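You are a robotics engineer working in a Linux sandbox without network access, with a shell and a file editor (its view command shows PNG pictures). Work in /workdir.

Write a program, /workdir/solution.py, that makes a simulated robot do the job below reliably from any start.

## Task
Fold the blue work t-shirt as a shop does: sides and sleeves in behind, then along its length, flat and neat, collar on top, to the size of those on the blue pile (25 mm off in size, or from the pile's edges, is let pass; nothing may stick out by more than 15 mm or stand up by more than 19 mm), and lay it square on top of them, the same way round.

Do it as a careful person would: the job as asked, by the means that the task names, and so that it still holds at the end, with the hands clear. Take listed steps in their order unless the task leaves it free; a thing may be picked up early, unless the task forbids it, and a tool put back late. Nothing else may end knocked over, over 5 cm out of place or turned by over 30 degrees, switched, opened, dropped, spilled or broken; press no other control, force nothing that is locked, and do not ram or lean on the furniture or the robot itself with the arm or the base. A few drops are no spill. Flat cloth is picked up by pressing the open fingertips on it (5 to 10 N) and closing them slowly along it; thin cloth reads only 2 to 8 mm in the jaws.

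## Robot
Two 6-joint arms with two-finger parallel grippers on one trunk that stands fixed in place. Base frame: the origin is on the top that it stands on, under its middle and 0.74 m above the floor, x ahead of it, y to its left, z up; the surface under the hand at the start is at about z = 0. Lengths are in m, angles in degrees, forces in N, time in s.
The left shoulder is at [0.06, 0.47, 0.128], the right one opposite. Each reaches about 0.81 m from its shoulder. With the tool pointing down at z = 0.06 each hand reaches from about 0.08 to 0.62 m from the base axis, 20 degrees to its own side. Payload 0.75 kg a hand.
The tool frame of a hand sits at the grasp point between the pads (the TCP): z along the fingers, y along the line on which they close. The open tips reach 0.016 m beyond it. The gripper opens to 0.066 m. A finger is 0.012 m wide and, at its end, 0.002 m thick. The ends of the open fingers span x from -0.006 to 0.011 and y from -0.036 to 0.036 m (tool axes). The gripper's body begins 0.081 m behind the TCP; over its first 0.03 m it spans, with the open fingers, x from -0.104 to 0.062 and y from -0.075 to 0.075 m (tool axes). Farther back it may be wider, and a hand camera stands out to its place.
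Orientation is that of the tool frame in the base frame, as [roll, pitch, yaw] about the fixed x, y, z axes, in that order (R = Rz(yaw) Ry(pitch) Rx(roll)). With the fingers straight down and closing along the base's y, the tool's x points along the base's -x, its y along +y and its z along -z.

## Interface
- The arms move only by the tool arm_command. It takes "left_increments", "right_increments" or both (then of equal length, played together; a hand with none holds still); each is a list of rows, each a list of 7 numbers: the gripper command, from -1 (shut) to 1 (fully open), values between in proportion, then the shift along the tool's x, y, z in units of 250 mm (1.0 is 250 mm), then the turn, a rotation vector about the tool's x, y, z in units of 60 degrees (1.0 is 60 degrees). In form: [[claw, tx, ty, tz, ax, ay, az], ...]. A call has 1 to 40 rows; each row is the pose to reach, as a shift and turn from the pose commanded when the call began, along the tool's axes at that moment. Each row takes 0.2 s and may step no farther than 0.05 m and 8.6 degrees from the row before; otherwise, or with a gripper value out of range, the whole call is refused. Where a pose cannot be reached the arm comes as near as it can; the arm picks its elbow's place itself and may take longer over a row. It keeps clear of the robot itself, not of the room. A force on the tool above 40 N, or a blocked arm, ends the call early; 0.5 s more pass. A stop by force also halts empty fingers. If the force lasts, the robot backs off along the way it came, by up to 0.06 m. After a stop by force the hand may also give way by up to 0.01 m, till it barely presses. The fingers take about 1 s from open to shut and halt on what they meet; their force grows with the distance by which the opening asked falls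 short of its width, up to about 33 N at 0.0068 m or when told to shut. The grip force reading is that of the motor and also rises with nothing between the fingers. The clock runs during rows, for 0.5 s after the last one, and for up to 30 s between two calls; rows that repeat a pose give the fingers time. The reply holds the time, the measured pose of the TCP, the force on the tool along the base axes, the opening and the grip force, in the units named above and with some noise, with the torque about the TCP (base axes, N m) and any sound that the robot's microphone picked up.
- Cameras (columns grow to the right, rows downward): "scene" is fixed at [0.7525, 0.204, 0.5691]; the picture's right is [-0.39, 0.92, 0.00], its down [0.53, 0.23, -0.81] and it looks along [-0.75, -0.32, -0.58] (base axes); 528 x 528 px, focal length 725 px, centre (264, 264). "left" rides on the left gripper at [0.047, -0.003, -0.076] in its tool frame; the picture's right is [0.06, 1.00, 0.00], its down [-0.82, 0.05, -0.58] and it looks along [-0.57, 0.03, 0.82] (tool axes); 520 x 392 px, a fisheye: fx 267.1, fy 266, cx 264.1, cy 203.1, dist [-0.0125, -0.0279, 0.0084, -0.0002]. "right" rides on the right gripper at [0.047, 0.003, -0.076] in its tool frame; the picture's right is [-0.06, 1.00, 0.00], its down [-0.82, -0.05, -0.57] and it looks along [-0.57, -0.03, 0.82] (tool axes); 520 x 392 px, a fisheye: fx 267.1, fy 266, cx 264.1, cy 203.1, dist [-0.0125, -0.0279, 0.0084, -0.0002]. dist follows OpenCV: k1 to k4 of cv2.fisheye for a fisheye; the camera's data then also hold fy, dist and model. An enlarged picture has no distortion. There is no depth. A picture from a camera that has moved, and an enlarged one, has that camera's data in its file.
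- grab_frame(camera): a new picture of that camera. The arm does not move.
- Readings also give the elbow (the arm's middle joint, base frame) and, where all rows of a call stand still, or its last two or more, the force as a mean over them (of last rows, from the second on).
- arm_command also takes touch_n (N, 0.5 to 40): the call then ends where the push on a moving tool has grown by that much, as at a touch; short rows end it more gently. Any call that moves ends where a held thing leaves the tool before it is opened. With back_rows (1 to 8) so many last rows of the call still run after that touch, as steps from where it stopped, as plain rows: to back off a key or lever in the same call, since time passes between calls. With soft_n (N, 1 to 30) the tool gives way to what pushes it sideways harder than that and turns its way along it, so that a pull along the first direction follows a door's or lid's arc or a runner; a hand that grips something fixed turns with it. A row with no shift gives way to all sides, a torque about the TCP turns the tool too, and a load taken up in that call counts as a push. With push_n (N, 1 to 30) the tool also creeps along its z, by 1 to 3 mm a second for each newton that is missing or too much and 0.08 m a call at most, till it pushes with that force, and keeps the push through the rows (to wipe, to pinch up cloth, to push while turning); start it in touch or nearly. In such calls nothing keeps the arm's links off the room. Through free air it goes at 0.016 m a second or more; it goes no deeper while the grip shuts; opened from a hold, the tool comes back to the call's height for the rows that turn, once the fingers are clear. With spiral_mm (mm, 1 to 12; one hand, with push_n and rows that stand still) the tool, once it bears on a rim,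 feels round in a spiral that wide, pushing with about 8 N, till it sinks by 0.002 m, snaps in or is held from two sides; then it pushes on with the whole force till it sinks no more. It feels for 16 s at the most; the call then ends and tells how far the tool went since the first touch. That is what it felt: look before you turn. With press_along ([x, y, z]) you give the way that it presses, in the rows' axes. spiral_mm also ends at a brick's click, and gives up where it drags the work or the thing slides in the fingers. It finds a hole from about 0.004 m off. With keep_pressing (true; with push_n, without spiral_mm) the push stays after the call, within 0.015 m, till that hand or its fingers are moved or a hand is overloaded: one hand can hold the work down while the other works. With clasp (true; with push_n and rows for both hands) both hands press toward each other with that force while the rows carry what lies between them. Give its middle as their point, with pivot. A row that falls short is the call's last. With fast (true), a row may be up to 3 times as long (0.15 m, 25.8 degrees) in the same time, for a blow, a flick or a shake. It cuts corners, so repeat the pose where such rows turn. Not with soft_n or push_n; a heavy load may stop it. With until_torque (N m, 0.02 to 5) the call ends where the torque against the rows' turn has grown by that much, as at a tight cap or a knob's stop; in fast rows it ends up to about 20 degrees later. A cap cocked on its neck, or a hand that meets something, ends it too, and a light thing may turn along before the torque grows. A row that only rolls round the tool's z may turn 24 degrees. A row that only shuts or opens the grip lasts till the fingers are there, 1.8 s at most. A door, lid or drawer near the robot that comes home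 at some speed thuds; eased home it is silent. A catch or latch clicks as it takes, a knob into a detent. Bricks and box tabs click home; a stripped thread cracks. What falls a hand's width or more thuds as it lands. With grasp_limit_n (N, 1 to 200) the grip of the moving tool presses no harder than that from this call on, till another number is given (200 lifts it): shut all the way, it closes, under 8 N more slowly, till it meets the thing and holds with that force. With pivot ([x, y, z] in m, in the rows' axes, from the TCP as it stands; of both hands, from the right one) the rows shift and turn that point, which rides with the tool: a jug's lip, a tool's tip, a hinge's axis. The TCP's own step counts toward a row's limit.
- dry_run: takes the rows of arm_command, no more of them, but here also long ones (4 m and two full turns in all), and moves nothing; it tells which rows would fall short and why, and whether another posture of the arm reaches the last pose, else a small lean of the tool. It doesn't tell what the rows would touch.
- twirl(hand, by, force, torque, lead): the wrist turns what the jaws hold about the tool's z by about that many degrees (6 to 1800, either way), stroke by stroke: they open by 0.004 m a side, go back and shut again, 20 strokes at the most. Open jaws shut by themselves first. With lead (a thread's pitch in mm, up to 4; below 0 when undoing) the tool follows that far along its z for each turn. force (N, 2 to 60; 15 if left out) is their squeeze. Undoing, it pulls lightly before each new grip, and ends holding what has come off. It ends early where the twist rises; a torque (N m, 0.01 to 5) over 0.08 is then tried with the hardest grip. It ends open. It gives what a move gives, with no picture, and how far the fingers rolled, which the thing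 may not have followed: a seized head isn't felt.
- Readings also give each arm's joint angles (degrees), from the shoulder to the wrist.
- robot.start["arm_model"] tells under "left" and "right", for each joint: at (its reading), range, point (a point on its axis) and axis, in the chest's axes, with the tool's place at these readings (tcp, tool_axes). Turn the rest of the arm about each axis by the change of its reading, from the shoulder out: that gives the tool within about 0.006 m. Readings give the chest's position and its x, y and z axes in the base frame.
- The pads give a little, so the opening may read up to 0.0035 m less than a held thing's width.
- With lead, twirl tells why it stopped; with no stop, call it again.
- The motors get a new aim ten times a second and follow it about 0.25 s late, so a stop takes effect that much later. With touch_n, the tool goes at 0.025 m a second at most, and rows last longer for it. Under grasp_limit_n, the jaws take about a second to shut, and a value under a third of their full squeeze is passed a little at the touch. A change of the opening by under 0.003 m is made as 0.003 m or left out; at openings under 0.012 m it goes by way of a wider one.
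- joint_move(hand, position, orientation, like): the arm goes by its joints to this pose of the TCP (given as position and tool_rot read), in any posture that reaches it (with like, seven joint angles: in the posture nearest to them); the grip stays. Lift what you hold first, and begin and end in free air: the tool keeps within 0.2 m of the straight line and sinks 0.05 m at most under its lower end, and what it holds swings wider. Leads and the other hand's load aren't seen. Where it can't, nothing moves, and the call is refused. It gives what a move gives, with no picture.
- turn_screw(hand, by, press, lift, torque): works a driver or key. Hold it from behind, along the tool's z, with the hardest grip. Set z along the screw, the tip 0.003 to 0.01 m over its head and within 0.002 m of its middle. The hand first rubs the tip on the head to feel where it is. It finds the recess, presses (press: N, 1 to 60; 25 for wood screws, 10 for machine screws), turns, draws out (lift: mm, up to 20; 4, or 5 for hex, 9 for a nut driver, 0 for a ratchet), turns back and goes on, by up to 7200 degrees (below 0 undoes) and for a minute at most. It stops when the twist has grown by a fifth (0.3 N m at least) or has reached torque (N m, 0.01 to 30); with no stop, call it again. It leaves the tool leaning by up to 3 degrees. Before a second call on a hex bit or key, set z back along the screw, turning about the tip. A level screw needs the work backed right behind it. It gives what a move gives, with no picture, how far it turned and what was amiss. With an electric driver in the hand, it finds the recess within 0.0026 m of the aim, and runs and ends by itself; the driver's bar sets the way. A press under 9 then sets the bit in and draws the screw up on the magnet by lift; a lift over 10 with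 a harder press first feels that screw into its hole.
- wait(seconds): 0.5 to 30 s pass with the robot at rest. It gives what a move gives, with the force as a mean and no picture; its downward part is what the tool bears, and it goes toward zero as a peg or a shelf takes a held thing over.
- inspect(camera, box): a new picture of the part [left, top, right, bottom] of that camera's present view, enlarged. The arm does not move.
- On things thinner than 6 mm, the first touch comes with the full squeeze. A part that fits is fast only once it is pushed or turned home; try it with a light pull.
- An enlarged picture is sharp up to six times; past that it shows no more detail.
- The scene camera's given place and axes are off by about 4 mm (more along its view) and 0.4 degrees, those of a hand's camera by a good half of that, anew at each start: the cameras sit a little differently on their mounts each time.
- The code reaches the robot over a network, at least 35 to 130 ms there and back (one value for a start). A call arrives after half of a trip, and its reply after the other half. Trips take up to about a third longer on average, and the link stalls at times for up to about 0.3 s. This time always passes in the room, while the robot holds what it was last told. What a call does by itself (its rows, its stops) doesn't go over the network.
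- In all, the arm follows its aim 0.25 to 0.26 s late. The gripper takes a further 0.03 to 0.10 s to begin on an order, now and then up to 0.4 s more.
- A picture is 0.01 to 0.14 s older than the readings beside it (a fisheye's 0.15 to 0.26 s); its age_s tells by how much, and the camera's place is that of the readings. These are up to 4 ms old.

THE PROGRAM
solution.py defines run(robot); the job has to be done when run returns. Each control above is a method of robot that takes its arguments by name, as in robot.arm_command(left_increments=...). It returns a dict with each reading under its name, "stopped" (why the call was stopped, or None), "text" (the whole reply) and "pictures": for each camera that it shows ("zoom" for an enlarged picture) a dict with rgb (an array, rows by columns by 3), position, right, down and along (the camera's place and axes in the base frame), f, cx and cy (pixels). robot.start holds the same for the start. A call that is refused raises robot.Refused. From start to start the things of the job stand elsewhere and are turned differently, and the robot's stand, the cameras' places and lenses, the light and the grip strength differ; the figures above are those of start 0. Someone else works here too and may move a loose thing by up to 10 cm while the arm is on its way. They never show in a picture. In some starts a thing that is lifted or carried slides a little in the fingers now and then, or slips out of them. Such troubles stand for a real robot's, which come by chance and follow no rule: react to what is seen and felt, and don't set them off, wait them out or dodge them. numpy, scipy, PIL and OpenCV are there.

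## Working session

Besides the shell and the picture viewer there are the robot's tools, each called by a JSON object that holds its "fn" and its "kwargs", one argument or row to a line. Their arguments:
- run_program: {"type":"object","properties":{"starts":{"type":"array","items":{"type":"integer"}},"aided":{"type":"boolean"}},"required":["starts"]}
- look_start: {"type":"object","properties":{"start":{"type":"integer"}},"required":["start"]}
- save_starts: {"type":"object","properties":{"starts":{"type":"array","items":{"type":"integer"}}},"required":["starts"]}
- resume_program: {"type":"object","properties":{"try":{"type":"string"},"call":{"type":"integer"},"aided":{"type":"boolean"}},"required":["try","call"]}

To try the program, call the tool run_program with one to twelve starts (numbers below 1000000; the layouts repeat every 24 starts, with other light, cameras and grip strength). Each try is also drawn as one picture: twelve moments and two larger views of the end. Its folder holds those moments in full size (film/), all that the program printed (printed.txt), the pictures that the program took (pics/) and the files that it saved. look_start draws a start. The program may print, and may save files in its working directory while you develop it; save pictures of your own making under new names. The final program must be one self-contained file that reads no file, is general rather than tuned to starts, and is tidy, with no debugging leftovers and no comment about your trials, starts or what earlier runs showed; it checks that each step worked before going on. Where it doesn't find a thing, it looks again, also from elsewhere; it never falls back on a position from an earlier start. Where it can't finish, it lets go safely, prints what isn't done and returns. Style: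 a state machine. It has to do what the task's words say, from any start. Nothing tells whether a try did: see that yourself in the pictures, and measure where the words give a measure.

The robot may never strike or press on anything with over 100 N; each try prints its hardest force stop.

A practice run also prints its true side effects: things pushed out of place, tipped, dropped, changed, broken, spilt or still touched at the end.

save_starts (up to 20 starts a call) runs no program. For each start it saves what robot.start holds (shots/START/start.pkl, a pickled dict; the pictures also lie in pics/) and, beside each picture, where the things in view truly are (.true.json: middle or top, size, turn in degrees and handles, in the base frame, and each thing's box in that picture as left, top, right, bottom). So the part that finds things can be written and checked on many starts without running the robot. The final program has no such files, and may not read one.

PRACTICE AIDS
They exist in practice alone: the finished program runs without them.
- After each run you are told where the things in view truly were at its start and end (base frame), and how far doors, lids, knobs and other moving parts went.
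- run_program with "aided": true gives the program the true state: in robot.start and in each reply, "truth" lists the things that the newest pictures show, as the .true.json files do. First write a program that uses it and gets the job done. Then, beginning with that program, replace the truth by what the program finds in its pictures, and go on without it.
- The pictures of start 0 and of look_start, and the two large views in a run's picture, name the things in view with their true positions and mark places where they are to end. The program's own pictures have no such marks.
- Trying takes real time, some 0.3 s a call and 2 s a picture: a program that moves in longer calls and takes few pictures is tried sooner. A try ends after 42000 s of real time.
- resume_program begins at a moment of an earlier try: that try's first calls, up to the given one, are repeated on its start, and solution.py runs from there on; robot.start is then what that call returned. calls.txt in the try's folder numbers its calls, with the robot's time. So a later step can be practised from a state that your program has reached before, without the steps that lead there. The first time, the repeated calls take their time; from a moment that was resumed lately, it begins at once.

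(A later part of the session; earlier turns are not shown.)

```bash
cd /workdir && cat dev/find.py
```

```text
from core import *


# ----------------------------------------------------------------- finding

class Failed(Exception):
    """A step did not work."""


class Outline:
    """A closed outline, counter-clockwise and with evenly spaced points."""

    SPACING = 0.002

    def __init__(self, grid, mask):
        self.grid, self.mask = grid, mask
        contour = max(cv2.findContours(mask.astype(np.uint8), cv2.RETR_EXTERNAL, cv2.CHAIN_APPROX_NONE)[0], key=len)
        points = gaussian_filter1d(grid.to_world(contour[:, 0]), 1.5, axis=0, mode="wrap")
        if cv2.contourArea(points.astype(np.float32), True) < 0:
            points = points[::-1]
        run = np.r_[0, np.cumsum(np.linalg.norm(np.diff(points, axis=0), axis=1))]
        self.points = np.column_stack([np.interp(np.arange(0, run[-1], self.SPACING), run, part) for part in points.T])
        self.cells = grid.xy[mask]

    def turning(self, reach):
        """By how many degrees the outline turns at each point; corners are above zero, notches below."""
        steps = int(reach / self.SPACING)
        before = self.points - np.roll(self.points, steps, 0)
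        return wrap(heading(np.roll(before, -steps, 0).T) - heading(before.T))

    def corners(self, least, reach=0.024):
        turning = self.turning(reach)
        peaks = turning == maximum_filter1d(turning, int(reach / self.SPACING) * 2 + 1, mode="wrap")
        return np.flatnonzero(peaks & (turning > least))

    def cloth_round(self, point, radius):
        return self.cells[np.linalg.norm(self.cells - point, axis=1) < radius]

    def inward(self, point, radius=0.04):
        return unit(self.cloth_round(point, radius).mean(0) - point)

    def bay(self):
        """The index of the deepest point of the largest hollow, and those of the ends of its mouth."""
        pixels = np.rint(self.points * 1e4).astype(np.int32)
        hull = np.sort(cv2.convexHull(pixels, returnPoints=False).ravel())
        best = 0, 0, 0, 0
        for first, last in zip(hull, np.r_[hull[1:], hull[0] + len(pixels)]):
            span = np.arange(first, last + 1) % len(pixels)
            inward = direction(heading(self.points[span[-1]] - self.points[first]) + 90)
            depth = (self.points[span] - self.points[first]) @ inward
            best = max(best, (depth.max(), span[depth.argmax()], first, span[-1]))
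        return best[1:]


def patches(mask, least_cells):
    """The connected parts of a mask without their holes, the largest first."""
    contours = cv2.findContours(mask.astype(np.uint8), cv2.RETR_EXTERNAL, cv2.CHAIN_APPROX_NONE)[0]
    return [cv2.drawContours(np.zeros(mask.shape, np.uint8), [contour], -1, 1, -1) > 0
            for contour in sorted(contours, key=cv2.contourArea, reverse=True)
            if cv2.contourArea(contour) >= least_cells]


class Box:
    """A rectangle on the table; its heading runs along its length, from the collar to the fold."""

    def __init__(self, centre, heading, length, width):
        self.centre, self.heading, self.length, self.width = np.array(centre, float), heading, length, width

    def axes(self):
        return rot_z(self.heading)[:2, :2]

    def point(self, along, left):
        return self.centre + self.axes() @ [along, left]

    def own(self, xy):
        return (xy - self.centre) @ self.axes()

    def gap(self, xy):
        """How far points lie outside; below zero they are inside."""
        return (np.abs(self.own(xy)) - [self.length / 2, self.width / 2]).max(-1)

    def corners(self):
        return np.array([self.point(i * self.length / 2, j * self.width / 2) for i in (-1, 1) for j in (-1, 1)])

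    def moved(self, centre, heading):
        return Box(centre, heading, self.length, self.width)


def reach_of_cloth(chart, mask, starts, way, span):
    """How far the cloth goes from each start in one direction; nan where its edge is not seen."""
    steps = np.arange(0, span, 0.001)
    rays = starts[:, None] + steps[:, None] * way
    first = chart.grid.sample(mask, rays).argmin(1)
    beyond = starts + (steps[first] + 0.004)[:, None] * way
    return np.where((first > 0) & chart.grid.sample(chart.seen, beyond), steps[first] - 0.0005, np.nan)


def edge_offsets(chart, mask, box, side, slack=0.035):
    """Along one side of a box, given as its outward normal: the places, and the cloth's edge from the centre."""
    normal, tangent = np.array(side), np.array([-side[1], side[0]])
    half = np.array([box.length, box.width]) / 2
    places = np.linspace(-0.75, 0.92 if side[1] else 0.75, 41 + 20 * abs(side[1])) * abs(half @ tangent)
    places = np.sort(places * (tangent[0] or 1))
    depth = abs(half @ normal) - slack
    starts = box.centre + (places[:, None] * tangent + depth * normal) @ box.axes().T
    offsets = depth + reach_of_cloth(chart, mask, starts, box.axes() @ normal, 2 * slack)
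    return places[~np.isnan(offsets)], offsets[~np.isnan(offsets)]


FOLD, COLLAR, LEFT_SIDE, RIGHT_SIDE = (1, 0), (-1, 0), (0, 1), (0, -1)


def fit_box(chart, mask, box, resize):
    """Settles a box on the edges of a folded shirt that are in view; None if they are too few."""
    for slack in (0.04, 0.025, 0.02):
        edges = {side: edge_offsets(chart, mask, box, side, slack) for side in (FOLD, LEFT_SIDE, RIGHT_SIDE)}
        edges = {side: edge for side, edge in edges.items() if len(edge[0]) >= (14 if resize or side == FOLD else 4)}
        if FOLD not in edges or len(edges) < (3 if resize else 2):
            return None
        slopes = [np.median((offsets[len(places) // 2:][:len(places) // 2] - offsets[:len(places) // 2])
                            / (places[len(places) // 2:][:len(places) // 2] - places[:len(places) // 2]))
                  for places, offsets in edges.values()]
        slope = np.average(slopes, weights=[np.ptp(places) ** 2 for places, _ in edges.values()])
        far = {side: np.median(offsets - slope * places) for side, (places, offsets) in edges.items()}
        length, width = box.length, box.width
        if resize:
            collar = edge_offsets(chart, mask, box, COLLAR, 0.05)[1]
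            if len(collar) < 14:
                return None
            length, width = far[FOLD] + np.percentile(collar, 92), far[LEFT_SIDE] + far[RIGHT_SIDE]
        left = np.mean([side[1] * (far[side] - width / 2) for side in far if side != FOLD])
        box = Box(box.point(far[FOLD] - length / 2, left), box.heading - np.degrees(slope), length, width)
    return box


def filled(mask):
    return np.any([np.zeros_like(mask)] + patches(mask, 500), axis=0)


def discover_pile(chart):
    """The pile is the broadest patch of cloth; of its two ends the collar's is the uneven one."""
    mask = filled(chart.cloth())
    depth = cv2.distanceTransform(mask.astype(np.uint8), cv2.DIST_L2, 5)
    if depth.max() * chart.grid.cell < 0.1:
        return None
    spine = patches(depth > 0.8 * depth.max(), 1)[0]
    corners = cv2.boxPoints(cv2.minAreaRect(chart.grid.xy[spine].astype(np.float32)))
    across, along = sorted((corners[1] - corners[0], corners[2] - corners[1]), key=norm)
    rim = 1.6 * depth.max() * chart.grid.cell
    box = Box(corners.mean(0), heading(along), norm(along) + rim, norm(across) + rim)
    ends = [edge_offsets(chart, mask, box, side, 0.05) for side in (FOLD, COLLAR)]
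    if min(len(places) for places, _ in ends) < 14:
        return None
    uneven = [np.std(offsets - np.polyval(np.polyfit(places, offsets, 1), places)) for places, offsets in ends]
    return fit_box(chart, mask, box.moved(box.centre, wrap(box.heading + 180 * (uneven[0] > uneven[1]))), True)


def track_box(chart, box, cover=None, shift=0.12, turn=24):
    """Finds a known folded shirt again near where it is expected, by the half with the fold."""
    mask = filled(chart.cloth())
    worth = np.where(mask, 1.0, np.where(chart.seen, -1.0, 0.0))
    if cover is not None:
        worth[cover.gap(chart.grid.xy) < 0.008] = 0
    ring = [(1, j) for j in np.linspace(-0.85, 0.85, 13)] + [(i, j) for i in np.linspace(0.2, 0.9, 5) for j in (-1, 1)]
    half = np.array([box.length, box.width]) / 2
    steps = np.arange(-shift, shift + 0.001, 0.008)
    shifts = np.stack(np.meshgrid(steps, steps), -1).reshape(-1, 1, 2)
    best = -np.inf, None
    for change in np.arange(-turn, turn + 1, 3):
        trial = box.moved(box.centre, box.heading + change)
        inner, outer = (chart.grid.sample(worth, box.centre + shifts + (ring * (half + rim)) @ trial.axes().T).mean(1)
                        for rim in (-0.014, 0.014))
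        score = 2 * inner - outer - 0.5 * np.linalg.norm(shifts[:, 0], axis=1) - 0.001 * abs(change)
        if score.max() > best[0]:
            best = score.max(), trial.moved(box.centre + shifts[score.argmax(), 0], trial.heading)
    return fit_box(chart, mask, best[1], False) if best[0] > 1.5 else None


def right_end_of_table(chart):
    """Going right from the middle, the y at which the light table top ends."""
    x, y = chart.grid.xy[:, 0, 0], chart.grid.xy[0, :, 1]
    ended = (chart.dark | ~chart.seen)[(x > 0.25) & (x < 0.55)].mean(0) > 0.6
    return y[ended & (y < -0.3)].max(initial=y[0])


def largest_cloth(chart, beside=None):
    """The outline of the largest patch of cloth, leaving out what lies within a box."""
    mask = chart.cloth() if beside is None else chart.cloth() & (beside.gap(chart.grid.xy) > 0.014)
    found = patches(grow(shrink(mask, 3), 3), 5000)
    return Outline(chart.grid, found[0]) if found else None


def ends_of_heap(heap):
    """The shoulder and the hem corner of one side of a shirt that was dropped in a curved heap.

    The shoulder is the tip of the narrow end. From there round the inside of the curve, the hem
    corner is the first corner of the broad end.
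    """
    deepest, *mouth = heap.bay()
    narrow = min(mouth, key=lambda end: len(heap.cloth_round(heap.points[end], 0.16)))
    way = 1 if narrow == mouth[0] else -1
    count, corners = len(heap.points), heap.corners(50)
    if not len(corners):
        return None
    shoulder = min(corners, key=lambda corner: norm(heap.points[corner] - heap.points[narrow]))
    hem = min(corners, key=lambda corner: way * (corner - deepest) % count)
    return (heap.points[shoulder], heap.points[hem]) if shoulder != hem else None


def nearest_corner(outline, point, within):
    corners = outline.points[outline.corners(45)]
    distances = np.linalg.norm(corners - point, axis=1)
    return corners[distances.argmin()] if (distances < within).any() else None


class FlatShirt:
    """A shirt that lies face up across the table, hem to the left, with its far half spread."""

    def __init__(self, outline):
        self.outline, points = outline, outline.points
        self.corner = int((points @ direction(45)).argmax())
        hem = self.walk(self.corner, 0.02, 0.2)
        self.down = direction(heading(hem[-1] - hem[0]) - 90)
        self.hem_bow = np.ptp(hem @ self.down)
        side = np.roll(np.arange(len(points)), -self.corner - 1)[::-1]
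        from_hem = (points[self.corner] - points) @ self.down
        far_half = np.abs((points - points[self.corner]) @ direction(heading(self.down) + 90)) < 0.3
        peaks = side[((from_hem == maximum_filter1d(from_hem, 31, mode="wrap")) & (outline.turning(0.02) > 20)
                      & (from_hem > from_hem[far_half].max() - 0.025))[side]]
        self.neck = int(peaks[0]) if len(peaks) else None

    def walk(self, start, first, last):
        """The outline's points between two distances from one of them, counter-clockwise."""
        steps = np.arange(round(first / Outline.SPACING), round(last / Outline.SPACING) + 1)
        return self.outline.points[(start + steps) % len(self.outline.points)]

    def is_spread(self):
        return (self.neck is not None and self.hem_bow < 0.025 and abs(heading(self.down) - 90) < 30
                and 0.88 < norm(np.subtract(*self.outline.points[[self.neck, self.corner]])) / NECK_TO_CORNER < 1.06)

    def fold_line(self, width):
        """Where the far side's fold meets the shoulder and the hem."""
        shoulder = self.walk(self.neck, 0, 1.1 * (width / 2 - NECK_WIDTH / 2))[-1]
        return shoulder, self.walk(self.corner, 0, HEM_WIDTH / 2 - width / 2)[-1]


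def find_strip(chart, pile):
    """A shirt that lies across the pile with its sides folded in, as a box that starts at the collar."""
    outline = largest_cloth(chart)
    if outline is None:
        return None
    top, bottom = outline.points[:, 1].min(), outline.points[:, 1].max()
    levels = np.arange(top + 0.07, bottom - 0.04, 0.005)
    levels = levels[np.abs(levels - pile.centre[1]) > np.ptp(pile.corners()[:, 1]) / 2 + 0.025]
    middle = np.column_stack([np.full(len(levels), np.median(outline.cells[:, 0])), levels])
    far, near = (reach_of_cloth(chart, outline.mask, middle, [way, 0], 0.25) for way in (1, -1))
    seen = ~np.isnan(far + near)
    upper = seen & (levels < pile.centre[1])
    if upper.sum() < 20:
        return None
    line = np.polyfit(levels[seen], (middle[:, 0] + (far - near) / 2)[seen], 1)
    down, origin = unit([line[0], 1]), np.array([np.polyval(line, top), top])
    along = (outline.points - origin) @ down
    return Box(origin + down * (along.min() + pile.length / 2), heading(down), pile.length,
               float(np.median((far + near)[upper]) * down[1]))
```

```bash
cd /workdir && cat dev/core.py; cat dev/devtail.py dev/variants.py dev/build.py
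```

```text
import cv2
import numpy as np
from scipy.ndimage import gaussian_filter1d, maximum_filter1d
from scipy.optimize import least_squares
from scipy.spatial.transform import Rotation

LEFT, RIGHT = "left", "right"
HANDS = (LEFT, RIGHT)
BLUE = 0.14
OPEN = 0.066

# The work t-shirt, lying flat.
NECK_WIDTH, HEM_WIDTH = 0.158, 0.455
NECK_TO_CORNER, SHOULDER_TO_CORNER, SHOULDER_TO_HEM = 0.69, 0.605, 0.66
PILE_HEIGHT = 0.039
ON_TABLE, ON_PILE, ON_SHIRT = 0.004, 0.028, 0.052


# ---------------------------------------------------------------- geometry

def rot_y(degrees):
    c, s = np.cos(np.radians(degrees)), np.sin(np.radians(degrees))
    return np.array([[c, 0, s], [0, 1, 0], [-s, 0, c]])


def rot_z(degrees):
    c, s = np.cos(np.radians(degrees)), np.sin(np.radians(degrees))
    return np.array([[c, -s, 0], [s, c, 0], [0, 0, 1]])


def heading(vector):
    return np.degrees(np.arctan2(vector[1], vector[0]))


def direction(degrees):
    return np.array([np.cos(np.radians(degrees)), np.sin(np.radians(degrees))])


def wrap(degrees):
    return (degrees + 180) % 360 - 180


def norm(vector):
    return float(np.linalg.norm(vector))


def unit(vector):
    return np.asarray(vector, float) / norm(vector)


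def at(xy, z):
    return np.array([xy[0], xy[1], z], float)


def lean(tilt, toward):
    """The turn that makes downward fingers point a little toward a heading."""
    return rot_z(toward) @ rot_y(-tilt) @ rot_z(-toward)


def tool(yaw, tilt=0.0, toward=0.0):
    """Fingers down, camera facing `yaw`, then leaned."""
    return lean(tilt, toward) @ rot_z(yaw) @ np.diag([-1.0, 1.0, -1.0])


def tip_offset(axes):
    """From the TCP to the point between the finger tips that touches a level surface first."""
    corners = np.array([[-0.005, 0, 0.016], [0.006, 0, 0.016]]) @ axes.T
    weights = np.exp(-(corners[:, 2] - corners[:, 2].min()) / 0.001)
    return weights @ corners / weights.sum()


class Arm:
    """Kinematics of one arm, with the errors of its joint readings and camera mount."""

    UPPER, FORE, HAND, SAG = np.hypot(0.3, 0.06), 0.3, 0.2, 0.012
    CRANK = np.degrees(np.arctan2(0.06, 0.3))
    LOWEST = np.array([-175, -60, CRANK + 10, -175, 12, -175])
    HIGHEST = np.array([175, 70, 178, 175, 126, 175])

    def __init__(self, name, start):
        self.name = name
        self.sign = 1 if name == RIGHT else -1
        self.shoulder = np.add(start["chest position"], start["arm_model"][name]["point"][1])
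        self.offsets = np.zeros(6)
        self.mount = np.zeros(6)

    def joints(self, reading):
        return np.array(reading[self.name + "_joint angles"])[[0, 1, 3, 4, 5, 6]]

    def forward(self, q):
        base = rot_z(self.sign * q[0])
        fore = base @ rot_y(q[1] + q[2])
        axes = fore @ rot_z(self.sign * q[3]) @ rot_y(q[4]) @ rot_z(self.sign * q[5])
        elbow = self.shoulder + (base @ rot_y(q[1] + self.CRANK))[:, 2] * self.UPPER
        return elbow + fore[:, 2] * self.FORE + axes[:, 2] * self.HAND, axes

    def inverse(self, place, axes):
        """Joint angles for a pose; the arm is stretched toward one that is out of reach."""
        wrist = place - axes[:, 2] * self.HAND - self.shoulder
        cosine = (wrist @ wrist - self.UPPER ** 2 - self.FORE ** 2) / (2 * self.UPPER * self.FORE)
        bend = np.arccos(np.clip(cosine, -1, 1))
        pitch = np.degrees(np.arctan2(norm(wrist[:2]), wrist[2])
                           - np.arctan2(self.FORE * np.sin(bend), self.UPPER + self.FORE * np.cos(bend)))
        rest = (rot_z(heading(wrist)) @ rot_y(pitch + np.degrees(bend))).T @ axes
        return np.array([self.sign * heading(wrist), pitch - self.CRANK, np.degrees(bend) + self.CRANK,
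                         self.sign * heading(rest[:, 2]), np.degrees(np.arccos(np.clip(rest[2, 2], -1, 1))),
                         self.sign * heading([-rest[2, 0], rest[2, 1]])])

    def overreach(self, place, axes):
        """How far the wrist, which is aimed high to make up for its sag, lies beyond the arm's length."""
        return norm(place - axes[:, 2] * self.HAND + [0, 0, self.SAG] - self.shoulder) - self.UPPER - self.FORE

    def room(self, place, axes):
        """Degrees left to the nearest joint limit; below zero the pose is out of reach."""
        q = self.inverse(place, axes) - self.offsets
        return min((q - self.LOWEST).min(), (self.HIGHEST - q).min()) - 1000 * max(self.overreach(place, axes), 0)

    def motor_pose(self, place, axes):
        """The pose that the motors read when the tool truly has the given one."""
        return self.forward(self.inverse(place, axes) - self.offsets)

    def within_reach(self, place, axes):
        """The pose, leaned away from the shoulder where the arm is too short for it."""
        for _ in range(40):
            if self.overreach(place, axes) < -0.002:
                break
            axes = Rotation.from_rotvec(0.02 * np.cross(axes[:, 2], unit(place - self.shoulder))).as_matrix() @ axes
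        return place, axes

    def corrected(self, q, place, axes):
        """The true pose of something that rides on the tool and is read at the given pose."""
        read_place, read_axes = self.forward(q)
        true_place, true_axes = self.forward(q + self.offsets)
        turn = true_axes @ read_axes.T
        return true_place + turn @ (place - read_place), turn @ axes

    def radius(self, xy):
        return norm(np.asarray(xy)[:2] - self.shoulder[:2])

    def azimuth(self, xy):
        return heading(np.asarray(xy)[:2] - self.shoulder[:2])

    def first_in_reach(self, tip, options, spare):
        """The tips' place and the first of the tool's axes that get there with room to spare in the joints."""
        tip = np.array(tip, float)
        return tip, max(options, key=lambda axes: min(self.room(tip - tip_offset(axes), axes), spare))

    def leaning_out(self, tip, axes):
        """The tips' place and the given tool, leaned outward as far as it takes to get there."""
        return self.first_in_reach(tip, [lean(tilt, self.azimuth(tip)) @ axes for tilt in range(0, 61, 2)], 6)

    def reaching(self, tip, yaw=None, toward=None, least=0, spare=20):
        """The tips' place and the most upright tool that gets there."""
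        outward = self.azimuth(tip)
        most = int(np.interp(tip[2], (0.0, 0.15), (48, 90)))
        return self.first_in_reach(tip, [
            tool(outward if yaw is None else yaw, tilt, outward if toward is None else toward)
            for tilt in range(least, most + 1, 2)], spare)


# ------------------------------------------------------------------ vision

class Grid:
    """A raster over the table: rows run along x, columns along y."""

    def __init__(self, x_range, y_range, cell):
        self.origin, self.cell = np.array([x_range[0], y_range[0]]), cell
        self.xy = np.stack(np.meshgrid(np.arange(*x_range, cell), np.arange(*y_range, cell), indexing="ij"), -1)

    def to_world(self, pixels):
        return self.origin + np.asarray(pixels, float)[..., ::-1] * self.cell

    def sample(self, image, xy):
        index = np.rint((np.asarray(xy) - self.origin) / self.cell).astype(int)
        index = np.clip(index, 0, np.array(image.shape[:2]) - 1)
        return image[index[..., 0], index[..., 1]]


def disc(radius):
    return cv2.getStructuringElement(cv2.MORPH_ELLIPSE, (2 * radius + 1, 2 * radius + 1))


def grow(mask, radius):
    return cv2.dilate(mask.astype(np.uint8), disc(radius)) > 0


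def shrink(mask, radius):
    return cv2.erode(mask.astype(np.uint8), disc(radius)) > 0


class View:
    """A picture of a hand camera, placed by the calibrated arm."""

    FIELD = 262

    def __init__(self, arm, picture, reading):
        self.arm, self.q = arm, arm.joints(reading)
        self.rgb = np.asarray(picture["rgb"])
        self.read_place = np.array(picture["position"], float)
        self.read_axes = np.array([picture["right"], picture["down"], picture["along"]], float).T
        self.focal = np.array([picture["f"], picture["fy"]])
        self.centre = np.array([picture["cx"], picture["cy"]]) - 0.5
        self.dist = np.array(picture["dist"])
        self.clear = self._clear_of_fingers(reading[arm.name + "_gripper_width"])

    def _clear_of_fingers(self, opening):
        rows, columns = np.mgrid[:self.rgb.shape[0], :self.rgb.shape[1]]
        u, v = columns - self.centre[0], rows - self.centre[1]
        side = np.abs(u - (0.06 * v + 2) * self.arm.sign * 0.5)
        tip = 1250 * opening
        fingers = (side > tip - 16 + 0.15 * (v + 55)) & (v > -66 + 0.3 * np.clip(side - tip, 0, 130))
        return (np.hypot(u, v) < self.FIELD) & ~fingers

    def pose(self):
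        mount = self.arm.mount
        return self.arm.corrected(self.q, self.read_place + self.read_axes @ mount[3:],
                                  self.read_axes @ Rotation.from_rotvec(mount[:3]).as_matrix())

    def _spread(self, angle):
        return np.polyval(np.r_[self.dist[::-1], 1], angle ** 2)

    def project(self, xy, z):
        place, axes = self.pose()
        seen = (xy - place[:2]) @ axes[:2] + (z - place[2]) * axes[2]
        across = np.hypot(seen[..., 0], seen[..., 1]) + 1e-9
        angle = np.minimum(np.arctan2(across, seen[..., 2]), 1.3)
        return self.centre + self.focal * seen[..., :2] * (angle * self._spread(angle) / across)[..., None]

    def rays(self, pixels):
        """Unit rays in the camera's own axes."""
        flat = (pixels - self.centre) / self.focal
        radius = angle = np.linalg.norm(flat, axis=-1) + 1e-9
        for _ in range(8):
            angle = radius / self._spread(angle)
        return np.column_stack([flat * (np.sin(angle) / radius)[:, None], np.cos(angle)])

    def from_above(self, grid, z):
        """The picture laid onto the plane at height z, and where it is valid."""
        pixels = self.project(grid.xy, z).astype(np.float32)
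        valid = cv2.remap(self.clear.astype(np.uint8), pixels, None, cv2.INTER_NEAREST) > 0
        return cv2.remap(self.rgb, pixels, None, cv2.INTER_LINEAR), valid


def blueness(rgb):
    rgb = rgb.astype(np.float32)
    return (rgb[..., 2] - rgb[..., 0]) / (rgb[..., 2] + rgb[..., 0] + 20)


class Chart:
    """What several views show on the plane at height z, each weighted by its sharpness there."""

    GRID = Grid((0.04, 0.68), (-0.88, 0.88), 0.002)

    def __init__(self, views, z, grid=GRID):
        self.grid = grid
        cloth, bare, dark = (np.zeros(grid.xy.shape[:2]) for _ in range(3))
        for view in views:
            rgb, valid = view.from_above(grid, z)
            place = view.pose()[0]
            height = place[2] - z
            weight = valid * height / (((grid.xy - place[:2]) ** 2).sum(-1) + height ** 2) ** 1.5
            blue = blueness(rgb) > BLUE
            lit = rgb.max(-1) > 0.4 * np.percentile(view.rgb.max(-1)[view.clear], 85)
            cloth += weight * blue
            bare += weight * (lit & ~blue)
            dark += weight * ~(lit | blue)
        self.share = cloth / (cloth + bare + 1e-9)
        self.seen = cloth + bare > 0.5
        self.dark = dark > cloth + bare

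    def cloth(self, agreement=0.7):
        return grow(shrink(shrink(grow(self.seen & (self.share > agreement), 3), 3), 2), 2)


class Calibration:
    """Finds the arms' joint errors from features that several views of the table share."""

    GRID = Grid((-0.08, 0.64), (-0.8, 0.8), 0.0015)
    PLANE = 0.015
    SPREAD = np.tile(np.r_[1.5, 0.5, 0.5, 3, 3, 3, [0.004] * 3, [0.002] * 3], 2)

    def __init__(self, arms, views):
        self.arms, self.views = arms, views

    def solve(self):
        """Sets the errors in the arms; returns the fewest good matches that an arm has."""
        errors = np.concatenate([np.r_[arm.offsets, arm.mount] for arm in self.arms]) / self.SPREAD
        for gate, scales in ((0.12, (0.02, 0.005, 0.002)), (0.02, (0.002, 0.001))):
            self._match(gate)
            if len(self.bare) < 20:
                return 0
            for scale in scales:
                errors = least_squares(self._residuals, errors, args=(scale,), max_nfev=12).x
            self._apply(errors)
        good = np.abs(self._misses()[0]) < 0.002
        owner = np.array([view.arm.name for view in self.views])[self.pairs]
        return min(int((good & (owner == arm.name).any(1)).sum()) for arm in self.arms)

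    def _apply(self, errors):
        for arm, own in zip(self.arms, (errors * self.SPREAD).reshape(2, 12)):
            arm.offsets, arm.mount = own[:6], own[6:]

    def _features(self, view):
        rgb, valid = view.from_above(self.GRID, self.PLANE)
        grey = np.log(cv2.cvtColor(rgb, cv2.COLOR_RGB2GRAY).astype(np.float32) + 12) * valid
        mean = cv2.blur(grey, (61, 61)) / (cv2.blur(valid.astype(np.float32), (61, 61)) + 1e-3)
        image = (128 + 127 * np.tanh(3 * (grey - mean) * valid)).astype(np.uint8)
        sift = cv2.SIFT_create(2500, contrastThreshold=0.006)
        found = {point.pt: point for point in sift.detect(image, shrink(valid, 6).astype(np.uint8))
                 if point.size > 3}
        for point in found.values():
            point.angle = 0
        points, descriptors = sift.compute(image, list(found.values()))
        if not points:
            return None
        xy = self.GRID.to_world([point.pt for point in points])
        bare = self.GRID.sample(~grow(valid & (blueness(rgb) > 0.15), 16), xy)
        return xy, view.rays(view.project(xy, self.PLANE)), descriptors, bare

    def _match(self, gate):
        features = [self._features(view) for view in self.views]
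        usable = [i for i, found in enumerate(features) if found is not None]
        pairs, rays, bare = [], [], []
        for i, j in ((i, j) for i in usable for j in usable if j < i):
            (xy_a, rays_a, text_a, bare_a), (xy_b, rays_b, text_b, bare_b) = features[i], features[j]
            cost = (text_a ** 2).sum(1)[:, None] + (text_b ** 2).sum(1) - 2 * text_a @ text_b.T
            cost[np.hypot(xy_a[:, :1] - xy_b[:, 0], xy_a[:, 1:] - xy_b[:, 1]) > gate] = 1e6
            a, b = np.arange(len(cost)), cost.argmin(1)
            best, mutual = cost[a, b], cost.argmin(0)[b] == a
            cost[a, b] = 1e6
            keep = mutual & (best < 0.64 * cost.min(1)) & (best < 230 ** 2)
            a, b = a[keep], b[keep]
            if gate > 0.05 and len(a) >= 10:
                keep = cv2.estimateAffine2D(xy_a[a] * 1000, xy_b[b] * 1000, ransacReprojThreshold=10)[1]
                a, b = a[keep.ravel() > 0], b[keep.ravel() > 0]
            if len(a) >= 10:
                pairs += [(i, j)] * len(a)
                rays += zip(rays_a[a], rays_b[b])
                bare += list(bare_a[a] & bare_b[b])
        self.pairs, self.rays, self.bare = np.array(pairs), np.array(rays), np.array(bare)

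    def _misses(self):
        """By what angle each pair of rays misses, and how far off the table's plane they meet."""
        places, axes = (np.array(part)[self.pairs] for part in zip(*(view.pose() for view in self.views)))
        rays = np.einsum("nkij,nkj->nki", axes, self.rays)
        lengths = -places[..., 2] / rays[..., 2]
        base = places[:, 1] - places[:, 0]
        normal = np.cross(base, rays[:, 0] + rays[:, 1])
        normal /= np.linalg.norm(normal, axis=1, keepdims=True) + 1e-9
        apart = (places + rays * lengths[..., None])[..., :2]
        along = np.cross(normal, [0, 0, 1])[:, :2]
        return (((rays[:, 0] - rays[:, 1]) * normal).sum(1),
                ((apart[:, 0] - apart[:, 1]) * along).sum(1) * (-rays[..., 2] / lengths).min(1) * self.bare)

    def _residuals(self, errors, scale):
        self._apply(errors)
        misses = np.concatenate(self._misses()) / scale
        return np.r_[0.4 * np.sign(misses) * np.sqrt(np.log1p(misses ** 2)), errors]
import sys; sys.path.insert(0,'/workdir/dev')
from rec import *
def zoom(r,p,size):
    c=r.start['pictures']['scene']; d=np.subtract(p,c['position']); k=c['f']/(d@c['along']); u,v=c['cx']+k*(d@c['right']),c['cy']+k*(d@c['down']); s=min(k*size,263)
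    u,v=np.clip([u,v],s,527-s)
    try: r.inspect(camera='scene',box=[int(u-s),int(v-s),int(u+s),int(v+s)])
    except Exception as e: log('zoom',e)
_flat=Job.find_flat
def find_flat(job,points):
    r=job.hands.robot
    if 'shirt' not in r.truth: return _flat(job,points)
    o=largest_cloth(Chart(job.scout.scan(points,.29),ON_TABLE)); job.flat=f=FlatShirt(o); r.scene(); N=r.truth['shirt']['neck']; P=o.points
    k=np.flatnonzero((P[:,0]>N[0]+.02)&(P[:,0]<N[0]+.095)); best=int(k[P[k,1].argmin()])
    log('   neck found',f.neck is not None and P[f.neck],'truth',P[best],f.is_spread())
    if not f.is_spread(): _flat(job,points)
Job.find_flat=find_flat
def note(job,tag,*a):
    hands=getattr(job,'hands',job); r=hands.robot; real='fake' not in os.getcwd()
    if tag=='hover':
        if real:
            old=r.tag; r.tag='hover'
            for h in HANDS:
                if hands.tip(h)[2]<.1: hands.look(h)
            r.tag=old
        return
    r.tag=tag.replace('_','')
    if tag in('ridge','regrip','hang3','down','mid') and real:
        for h in HANDS: hands.look(h)
        zoom(r,(.36,-.05,.05) if tag!='hang3' else (.15,-.03,.22),.17 if tag in('ridge','regrip') else .26)
    if tag in('laid','patted') and real: zoom(r,(.37,-.03,.06),.25)
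    if tag in('ridge','regrip'): return
    log('##',tag,*[{k:np.round(v,3).tolist() for k,v in x.items()} if isinstance(x,dict) else np.round(x,3) for x in a])
    if tag in('up','rested','hang2','turn','hang3','down','laid','patted','end','fold_sides','fold_and_lay','spread','pick_up','push') and real:
        r.scene()
        if tag in('push','laid','end','spread','fold_and_lay','patted'): log('   slabs',*[(r.truth[k]['centre'],r.truth[k]['yaw']) for k in('top','low') if k in r.truth])
    if tag=='patted' and real:
        r.tag='sweep'; c=job.pile.centre
        for h,spots in((RIGHT,((-.1,-.09),(.03,-.1),(.15,-.09),(.13,0))),(LEFT,((-.1,.09),(.03,.1),(.15,.09),(0,0)))):
            hands.make_way(h,[c])
            for d in spots:
                hands.move({h:job.arm[h].reaching(at(c+d,.23),0,spare=8)},rest=1,openings={h:OPEN}); hands.look(h)
        r.tag='patted'
    pickle.dump(({k:v for k,v in vars(job).items() if k in('shoulder','corner','heap','flat') and type(v).__name__=='ndarray'},{k:vars(v) for k,v in vars(job).items() if type(v).__name__=='Box'},job.hands.aim,job.hands.claw,{h:(a.offsets,a.mount) for h,a in job.arm.items()},job.scout.y_range),open(f's{r.n:03d}_{tag}.pk','wb'))
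def run(robot):
    robot=Rec(robot); job=Job(robot); robot.hands=job.hands; exec(open('/workdir/dev/variants.py').read(),dict(globals(),job=job,n=START())); job.run()
K='FIRM FIRST TWIST'.split()
L=[(f,i,t) for f in(20,24,28) for i,t in((.045,0),(.045,8),(.055,0),(.055,8))]
V=dict(zip(range(640,652),L))
for k,v in zip(K,V.get(n,L[int(os.environ.get('VAR',n%12))])): setattr(job,k,v)
log('variant',*[getattr(job,k) for k in K])
"""python dev/build.py [dev] -> solution.py"""
import re,sys
dev=len(sys.argv)>1
parts=[open(f'/workdir/dev/{n}.py').read() for n in('core','find','motion','job')]
s=parts[0]+''.join('\n\n'+re.sub(r'^from \w+ import \*\n+','',p) for p in parts[1:])
if dev: s+='\n\n'+open('/workdir/dev/devtail.py').read()
else: s=re.sub(r'^ *note\(self.*\n','',s,flags=re.M)
open('/workdir/solution.py','w').write(s); print(len(s.split('\n')),'lines')
```

```bash
cd /workdir && cat dev/fake2.py dev/rec.py dev/ed.py dev/res.py dev/prof.py dev/first.py dev/early.py dev/fz.py dev/height.py dev/sc.py dev/data.py; ls runs | tail -30; df -h . | tail -1; nproc
```

```text
"""kinematic dry run with synthetic charts: python dev/fake2.py layouts"""
import sys,os,pickle,importlib.util,cv2,collections; sys.path.insert(0,'/workdir/dev')
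import numpy as np
from fake import Fake
from kin import *
W=pickle.load(open('/workdir/dev/worlds.pk','rb'))
def go(n):
    d=f'/tmp/fake_start{n}'; os.system(f'rm -rf {d}; mkdir {d}'); os.chdir(d)
    sp=importlib.util.spec_from_file_location('sol','/workdir/solution.py'); m=importlib.util.module_from_spec(sp); sp.loader.exec_module(m)
    w={'pile':m.Box(**W[n][0]),'shirt':W[n][1],'tag':''}; end=W[n][2]; Real=m.Chart; rng=np.random.default_rng(n+int(os.environ.get('SEED',0)))
    class Chart(Real):
        def __init__(s,views,z,grid=Real.GRID):
            s.grid=G=grid; M=np.zeros(G.xy.shape[:2],np.uint8); B=w['pile']; L,H=B.length/2,B.width/2
            pile=np.array([B.point(*p) for p in((L,H),(L,-H),(-L+.03,-H),(-L,-.075),(-L+.015,0),(-L,.075),(-L+.03,H))])
            for P in(pile,w['shirt']):
                if P is not None: cv2.fillPoly(M,[np.rint((np.array(P)-G.origin)/G.cell)[:,::-1].astype(np.int32)],1)
            s.share=M*1.; s.seen=M<9; s.dark=G.xy[...,1]<end
    m.Chart=Chart; m.Calibration.solve=lambda s:999; m.Hands.look=lambda s,h:w.__setitem__('looks',w.get('looks',0)+1)
    note=m.note; times=[]
    def hook(job,tag,*a):
        if tag=='hover': return
        w['tag']=tag; y=w['pile'].centre[1]; times.append(f"{tag}:{f.r['time_s']:.0f}")
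        if tag=='slide_heap': w['shirt']=w['shirt']+(lambda s:s)(m.unit(job.arm['left'].shoulder[:2]-job.corner)*(job.arm['left'].radius(job.corner)-.68))*np.clip((w['shirt'][:,1:]-job.shoulder[1])/.2,.25,1)
        if tag=='rested': w['shirt']=None
        if tag=='up': w['shirt']=np.array([(.57,0),(.55,-.56),(.36,-.65),(.29,-.625),(.18,-.62),(.17,0)])+[0,y+.28]
        if tag=='plan': w['pile']=w['pile'].moved(a[0]+rng.normal(0,.008,2),a[1]+rng.normal(0,3))
        if tag=='hang2': w['shirt']=np.array([(.48,.26),(.48,-.38),(.41,-.415),(.34,-.40),(.27,-.415),(.20,-.38),(.20,.26)])+[0,y]
        if tag=='hang3': w['shirt']=None
        note(job,tag,*a)
    m.note=hook
    f=Fake(218); out=[]; import builtins,fake
    fake.print=lambda *a:out.append(w['tag']+' '+' '.join(map(str,a)))
    cmd=f.arm_command; arm=m.Arm('left',f.start)
    def command(**k):
        r=dict(cmd(**k),text=''); q=arm.joints(r); e=arm.shoulder+(m.rot_z(-q[0])@m.rot_y(q[1]+arm.CRANK))[:,2]*arm.UPPER
        if e[1]>end+1.44-.1: out.append(f"{w['tag']} elbow {e.round(2)} wall {end+1.44:.2f}")
        return r
    f.arm_command=command
    m.run(f); print('==',n,'time',f.r['time_s'],'calls',f.n,'looks',w['looks'],'pushes',open('log.txt').read().count('## plan'))
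    if os.environ.get('T'): print(*times)
    for o in out[:int(os.environ.get('N',6))]: print('   ',o)
for n in sys.argv[1:]: go(int(n))
"""dev-only recorder around the robot: logs calls, saves pictures with truth"""
import pickle,time,numpy as np,os
np.set_printoptions(precision=3,suppress=True,linewidth=200)
def log(*a):
    with open('log.txt','a') as f: print(*a,file=f)
def START(): return int(os.getcwd().split('start')[-1].split('_')[0])
class Rec:
    def __init__(s,robot):
        s._r=robot; s.start=robot.start; s.Refused=robot.Refused; s.n=0; s.k=0; s.t0=time.time(); s.last=robot.start; s.truth={}; s.tag=''; s.hist=[]; s.hands=None
        s._note(robot.start)
    def _note(s,r):
        for t in r.get('truth') or []:
            s.truth['shirt' if 'neck' in t else ('top' if t['centre'][2]>.02 else 'low') if 'folded' in t['name'] else t['name']]=t
    def __getattr__(s,name):
        def call(**k):
            r=getattr(s._r,name)(**k); s.n+=1; s._note(r)
            if 'left_position' in r: s.last=r
            rd={k_:v for k_,v in s.last.items() if k_ not in('pictures','truth','arm_model')}
            if name=='arm_command':
                s.hist.append((s.n,s.tag,rd)); pickle.dump(s.hist,open('hist.pkl','wb'))
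                log(f"[{s.n} t={r['time_s']} real={time.time()-s.t0:.0f}] {s.tag}",*[f"{h[0].upper()}{np.array(r[h+'_position'])} F{np.round(r[h+'_wrist_force']).astype(int)} w{r[h+'_gripper_width']:.4f}" for h in('left','right') if h+'_increments' in k],r['stopped'] or '')
                extra=[l for l in r['text'].split('\n') if 'reach' in l or not l.startswith(('time_s','left','right','chest')) and l.strip()]
                if extra: log('     text:',' | '.join(extra)[:300])
            if name in('grab_frame','inspect'):
                p=dict(next(iter(r['pictures'].values()))); p.update(cam=k['camera'],read=rd,truth=r.get('truth'),n=s.n)
                if s.hands is not None: p['cal']={h:(a.offsets,a.mount) for h,a in s.hands.arm.items()}
                s.k+=1; pickle.dump(p,open(f"p{s.k:03d}_{s.tag}_{k['camera']}.pkl",'wb'))
            return r
        return call
    def scene(s,tag=None):
        if tag: s.tag=tag
        s.grab_frame(camera='scene'); t=s.truth.get('shirt')
        if t: log('   truth',s.tag,'own',t['own_corners'],'N',t['neck'],'open',t['lies_open'],'top',t['top_z'],'corners',t['corners'])
def sub(path,a,b):
    s=open(path).read(); assert s.count(a)==1,(path,a,s.count(a)); open(path,'w').write(s.replace(a,b))
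def between(path,a,b,new):
    s=open(path).read(); assert s.count(a)==1,(path,a,s.count(a)); i=s.index(a); j=s.index(b,i) if b else len(s); open(path,'w').write(s[:i]+new+s[j:])
C='/workdir/dev/core.py'; F='/workdir/dev/find.py'; M='/workdir/dev/motion.py'; J='/workdir/dev/job.py'
"""python dev/res.py runs : key numbers"""
import sys,re; sys.path.insert(0,'/workdir/dev')
from data import *
def truth_at(run,tag):
    T={}
    for p in pics(run,tag,('scene',)+HANDS):
        for t in p.get('truth') or []: T['shirt' if 'neck' in t else ('top' if t['centre'][2]>.02 else 'low') if 'folded' in t['name'] else t['name']]=t
    return T
def result(run,tags='patted,sweep'):
    V,T=views(run,tags)
    if not V or 'top' not in T: return ''
    B=Box(T['top']['centre'][:2],T['top']['yaw']-90,.372,.286); s=T['shirt']
    o=largest_cloth(Chart(V,.05)); P=B.own(o.cells); out=''
    for a in(-.11,-.05,.03,.13):
        k=abs(P[:,0]-a)<.004; out+=' %d|%d'%(P[k,1].min()*1e3,P[k,1].max()*1e3) if k.any() else ' -'
    f=lambda p:'(%d,%d)'%tuple(B.own(np.array(p[:2]))*1e3)
    return f"sides{out} len {P[:,0].min()*1e3:.0f}|{P[:,0].max()*1e3:.0f} N{f(s['neck'])} own {''.join(map(f,s['own_corners']))} quad {''.join(map(f,s['corners']))} top {s['top_z']}"
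if __name__=='__main__':
  for run in runs(sys.argv[1]):
    L=open(run+'/log.txt').read(); print('==',name(run),*re.findall('variant (.*)',L),open(run+'/printed.txt').read().strip()[:80])
    w=[''.join(f'{h}{float(x)*1e3:.1f}' for h,x in re.findall(r'([LR])\[.*?\] F\[.*?\] w([\d.]+)',l) if float(x)<.012) for l in re.findall(r'\] (?:strip|ridge|regrip|hang3) (.*)',L)]
    print('   pinch',*[x for x in w if x],'| strip',*re.findall(r"## strip .*?'width': ([\d.]+)",L),'| laid top',*re.findall(r'truth laid .* top ([\d.]+)',L))
    m=re.search(r'truth foldandlay own (.*) N (.*) open .* corners (.*)',L)
    if m: print('   strip own',*['(%d,%d)'%(p[0]*1e3,p[1]*1e3) for p in eval(m[1])+[eval(m[2])]],'quad',*['(%d,%d)'%(p[0]*1e3,p[1]*1e3) for p in eval(m[3])])
    print('  ',result(run))
"""python dev/prof.py runs : half widths about the neck line, strip vs final (right|left)"""
import sys,re; sys.path.insert(0,'/workdir/dev')
from res import *
def cuts(P,S,c=0): 
    out=[]
    for a in S:
        k=abs(P[:,0]-a)<.004; out.append((c-P[k,1].min(),P[k,1].max()-c) if k.any() else (np.nan,np.nan))
    return np.array(out)*1e3
for run in runs(sys.argv[1]):
    V,T=views(run,'turn'); L=open(run+'/log.txt').read()
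    if not V: continue
    s=truth_at(run,'foldandlay')['shirt'] if 0 else T['shirt']; o=largest_cloth(Chart(V,.006)); N=np.array(s['neck'][:2]); P=np.c_[o.cells[:,1]-N[1],N[0]-o.cells[:,0]]
    a=cuts(P,(.04,.08,.13,.2,.6)); oc=np.array(s['own_corners']); hs=(oc[0,0]-oc[1,0])*1e3
    line=f"{name(run)} {' '.join(re.findall('variant (.*)',L)):36s} strip "+' '.join('%3d|%3d'%tuple(x) for x in a)+' w '+' '.join('%3d'%x for x in a.sum(1))
    V,T=views(run,'patted,sweep')
    if V and 'top' in T:
        B=Box(T['top']['centre'][:2],T['top']['yaw']-90,.372,.286); s=T['shirt']; N=B.own(np.array(s['neck'][:2])); P=B.own(largest_cloth(Chart(V,.045)).cells)-N
        b=cuts(P,(.04,.08,.13,.2,.31)); oc=B.own(np.array(s['own_corners'])[:,:2])
        line+=' final '+' '.join('%3.0f'%x for x in b.sum(1))+' d '+' '.join('%3.0f|%3.0f'%tuple(x) for x in (b-a)[:2])+' hem %+d top %d'%(((oc[1,1]-oc[0,1])*1e3-hs)/2,s['top_z']*1e3)
    print(line)
"""first pinch of hang 3: duration, force, widths"""
import sys,re; sys.path.insert(0,'/workdir/dev')
from data import *
for key in sys.argv[1:]:
  for run in runs(key):
    try: H=pickle.load(open(run+'/hist.pkl','rb'))
    except Exception: continue
    for (n0,t0,a),(n1,t1,b) in zip(H,H[1:]):
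        if t1=='strip' and a['left_gripper_width']>.03 and b['left_gripper_width']<.012:
            print(key,name(run),'dt %.1f'%(b['time_s']-a['time_s']),*['| %s w%.1f F%s->%s z %.1f->%.1f g%.0f'%(h[0],b[h+'_gripper_width']*1e3,np.round(a[h+'_wrist_force']).astype(int),np.round(b[h+'_wrist_force']).astype(int),a[h+'_position'][2]*1e3,b[h+'_position'][2]*1e3,b[h+'_gripper_force']) for h in HANDS])
            break
import sys,re; sys.path.insert(0,'/workdir/dev')
from data import *
for key in sys.argv[1:]:
  for run in runs(key):
    try: H=pickle.load(open(run+'/hist.pkl','rb')); arms=arms_of(run)
    except Exception: continue
    L=open(run+'/log.txt').read()
    def own(tag):
        m=re.search(r'truth %s own (.*) N '%tag,L); return np.array(eval(m[1])) if m else np.full((4,3),np.nan)
    def tip(r,h):
        a=arms[h]; p,A=a.corrected(a.joints(r),np.array(r[h+'_position']),Rotation.from_euler('xyz',r[h+'_tool_rot'],degrees=True).as_matrix()); return p+tip_offset(A)
    P=[r for n,t,r in H if t=='pickup' and r['left_gripper_width']<.015]; S=[r for n,t,r in H if t=='spread' and r['left_gripper_width']<.015]
    if not P or not S: continue
    o=own('pickup'); o2=own('rested'); o3=own('spread'); o4=own('up')
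    print(key,name(run),'slide' if 'slide_heap' in L else '     ','L',*['%.1f'%(r['left_gripper_width']*1e3) for r in P[-2:]],'R',*['%.1f'%(r['right_gripper_width']*1e3) for r in P[-2:]],'tip-H1',np.round((tip(P[0],LEFT)-o[1])[:2]*1e3),'rest H0-H1 %.2f'%norm(o2[0]-o2[1]),'| 2nd',*['%.1f'%(r['left_gripper_width']*1e3) for r in S],np.round((tip(S[0],LEFT)-o3[1])*1e3),'up %.0f'%(1e3*norm(tip(S[-1],LEFT)-o4[1])))
"""python dev/fz.py runs tags cols w x0 x1 y0 y1 z : fused hand-camera orthos"""
import sys; sys.path.insert(0,'/workdir/dev')
from data import *
a=sys.argv[1:]; r=[float(x) for x in a[4:]]; w=int(a[3]); res=(r[3]-r[2])/w; ims=[];L=[]
for run in runs(a[0]):
    for tag in a[1].split(','):
        V,T=views(run,tag)
        if V: ims.append(cam.grid(np.clip(fuse(V,Grid(r[:2],r[2:4],res),r[4])*1.25,0,255).astype(np.uint8),r[:2],r[2:4],res,list(T.values()))); L.append(name(run)+' '+tag)
sheet(ims,'/workdir/viz/s.png',int(a[2]),w,L)
"""python dev/height.py runs tags cols [z0] : fused ortho + plane-sweep heights"""
import sys; sys.path.insert(0,'/workdir/dev')
from data import *
def heights(V,xr,yr,zs,res=.001,win=17):
    G=Grid(xr,yr,res); S=[]
    for z in zs:
        s=0;w=0;q=0;w2=0
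        for v in V:
            a,m=v.from_above(G,z); g=np.log(a.astype(np.float32).sum(-1)+30); g=cv2.GaussianBlur(g,(0,0),1)-cv2.GaussianBlur(g,(0,0),5)
            g=g/np.sqrt(cv2.GaussianBlur(g*g,(0,0),7)+1e-5); p=v.pose()[0]; d=np.sqrt(((G.xy-p[:2])**2).sum(-1)+(p[2]-z)**2)
            k=(shrink(m,8)*((p[2]-z)/d)**4).astype(np.float32); s=s+k*g; w=w+k; q=q+(k*g)**2; w2=w2+k*k
        S.append(cv2.GaussianBlur(s*s-q,(0,0),win/3)/(cv2.GaussianBlur(w*w-w2,(0,0),win/3)+1e-4))
    S=np.array(S); return G,np.array(zs)[S.argmax(0)],S.max(0)
def picture(V,xr,yr,z0,T=None):
    G,Z,C=heights(V,xr,yr,np.arange(z0-.004,z0+.054,.002),win=27); M=shrink(grow(Chart(V,z0+.012,G).share>.5,15),19)
    im=cv2.applyColorMap(np.clip((Z-z0)/.05*255,0,255).astype(np.uint8),cv2.COLORMAP_TURBO)[...,::-1].copy(); im[~M|(C<.08)]//=4
    print('height pct',np.percentile(Z[M&(C>.15)]-z0,[5,25,50,75,95,99]),'conf',np.median(C[M]))
    return np.hstack([cam.grid(np.clip(fuse(V,G,z0+.018)*1.3,0,255).astype(np.uint8),xr,yr,.001,T),cam.grid(im,xr,yr,.001)])
if __name__=='__main__':
    rows=[];L=[]
    for r in runs(sys.argv[1]):
        for tag in sys.argv[2].split(','):
            V,T=views(r,tag)
            if V: rows.append(picture(V,(.15,.59),(-.23,.19),float(sys.argv[4]) if len(sys.argv)>4 else .039,list(T.values()))); L.append(r.split('/')[-1]+' '+tag)
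    sheet(rows,'/workdir/viz/s.png',int(sys.argv[3]),rows[0].shape[1],L)
"""python dev/sc.py runs tags cols w [cam]: raw pictures sheet"""
import sys; sys.path.insert(0,'/workdir/dev')
from data import *
a=sys.argv[1:]; ims=[];L=[]
for run in runs(a[0]):
    for tag in a[1].split(','):
        for p in pics(run,tag,tuple(a[4].split(',')) if len(a)>4 else ('scene',)):
            ims.append(p['rgb']); L.append(f"{name(run)} {tag} {p['n']}")
sheet(ims,'/workdir/viz/s.png',int(a[2]),int(a[3]),L)
import sys,glob,pickle,time,os; sys.path.insert(0,'/workdir/dev')
from find import *
import cam
from sheet import sheet
np.set_printoptions(precision=3,suppress=True,linewidth=200)
ST=pickle.load(open('/workdir/shots/218/start.pkl','rb'))
def runs(keys): return [r for k in keys.split(',') for r in sorted(glob.glob(f'/workdir/runs/{k}'+('*' if '_' not in k else '')),key=lambda r:int(r.split('start')[-1].split('_')[0]))]
def name(run): return run.split('start')[-1]
def pics(run,tags=None,cams=HANDS):
    fs=[f for f in sorted(glob.glob(run+'/p*.pkl')) if f[:-4].split('_')[-1] in cams and (tags is None or os.path.basename(f).split('_')[1] in tags.split(','))]
    return [pickle.load(open(f,'rb')) for f in fs]
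def arms_of(run):
    arms={h:Arm(h,ST) for h in HANDS}
    cal=pickle.load(open(run+'/cal.pk','rb')) if os.path.exists(run+'/cal.pk') else pickle.load(open(sorted(glob.glob(run+'/p*.pkl'))[-1],'rb'))['cal']
    for h,(o,m) in cal.items(): arms[h].offsets,arms[h].mount=o,m
    return arms
def views(run,tags=None):
    arms=arms_of(run); P=pics(run,tags); T={}
    for p in P:
        for t in p.get('truth') or []: T['shirt' if 'neck' in t else ('top' if t['centre'][2]>.02 else 'low') if 'folded' in t['name'] else t['name']]=t
    return [View(arms[p['cam']],p,p['read']) for p in P],T
def fuse(V,G,z):
    s=0;w=1e-9
    for v in V:
        a,m=v.from_above(G,z); p=v.pose()[0]; d=np.sqrt(((G.xy-p[:2])**2).sum(-1)+(p[2]-z)**2); k=(m*((p[2]-z)/d**3)**2)[...,None]
        s=s+a*k; w=w+k
    return (s/w).astype(np.uint8)
031_start622
031_start623
032_start484
032_start489
032_start621
032_start622
033_start624
033_start625
033_start626
033_start627
033_start628
033_start629
033_start631
033_start633
033_start634
033_start635
033_start636
033_start637
034_start640
034_start641
034_start642
034_start643
034_start644
034_start645
034_start646
034_start647
034_start648
034_start649
034_start650
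034_start651
/dev/vda        252G  9.5G   72G  12% /
2
```

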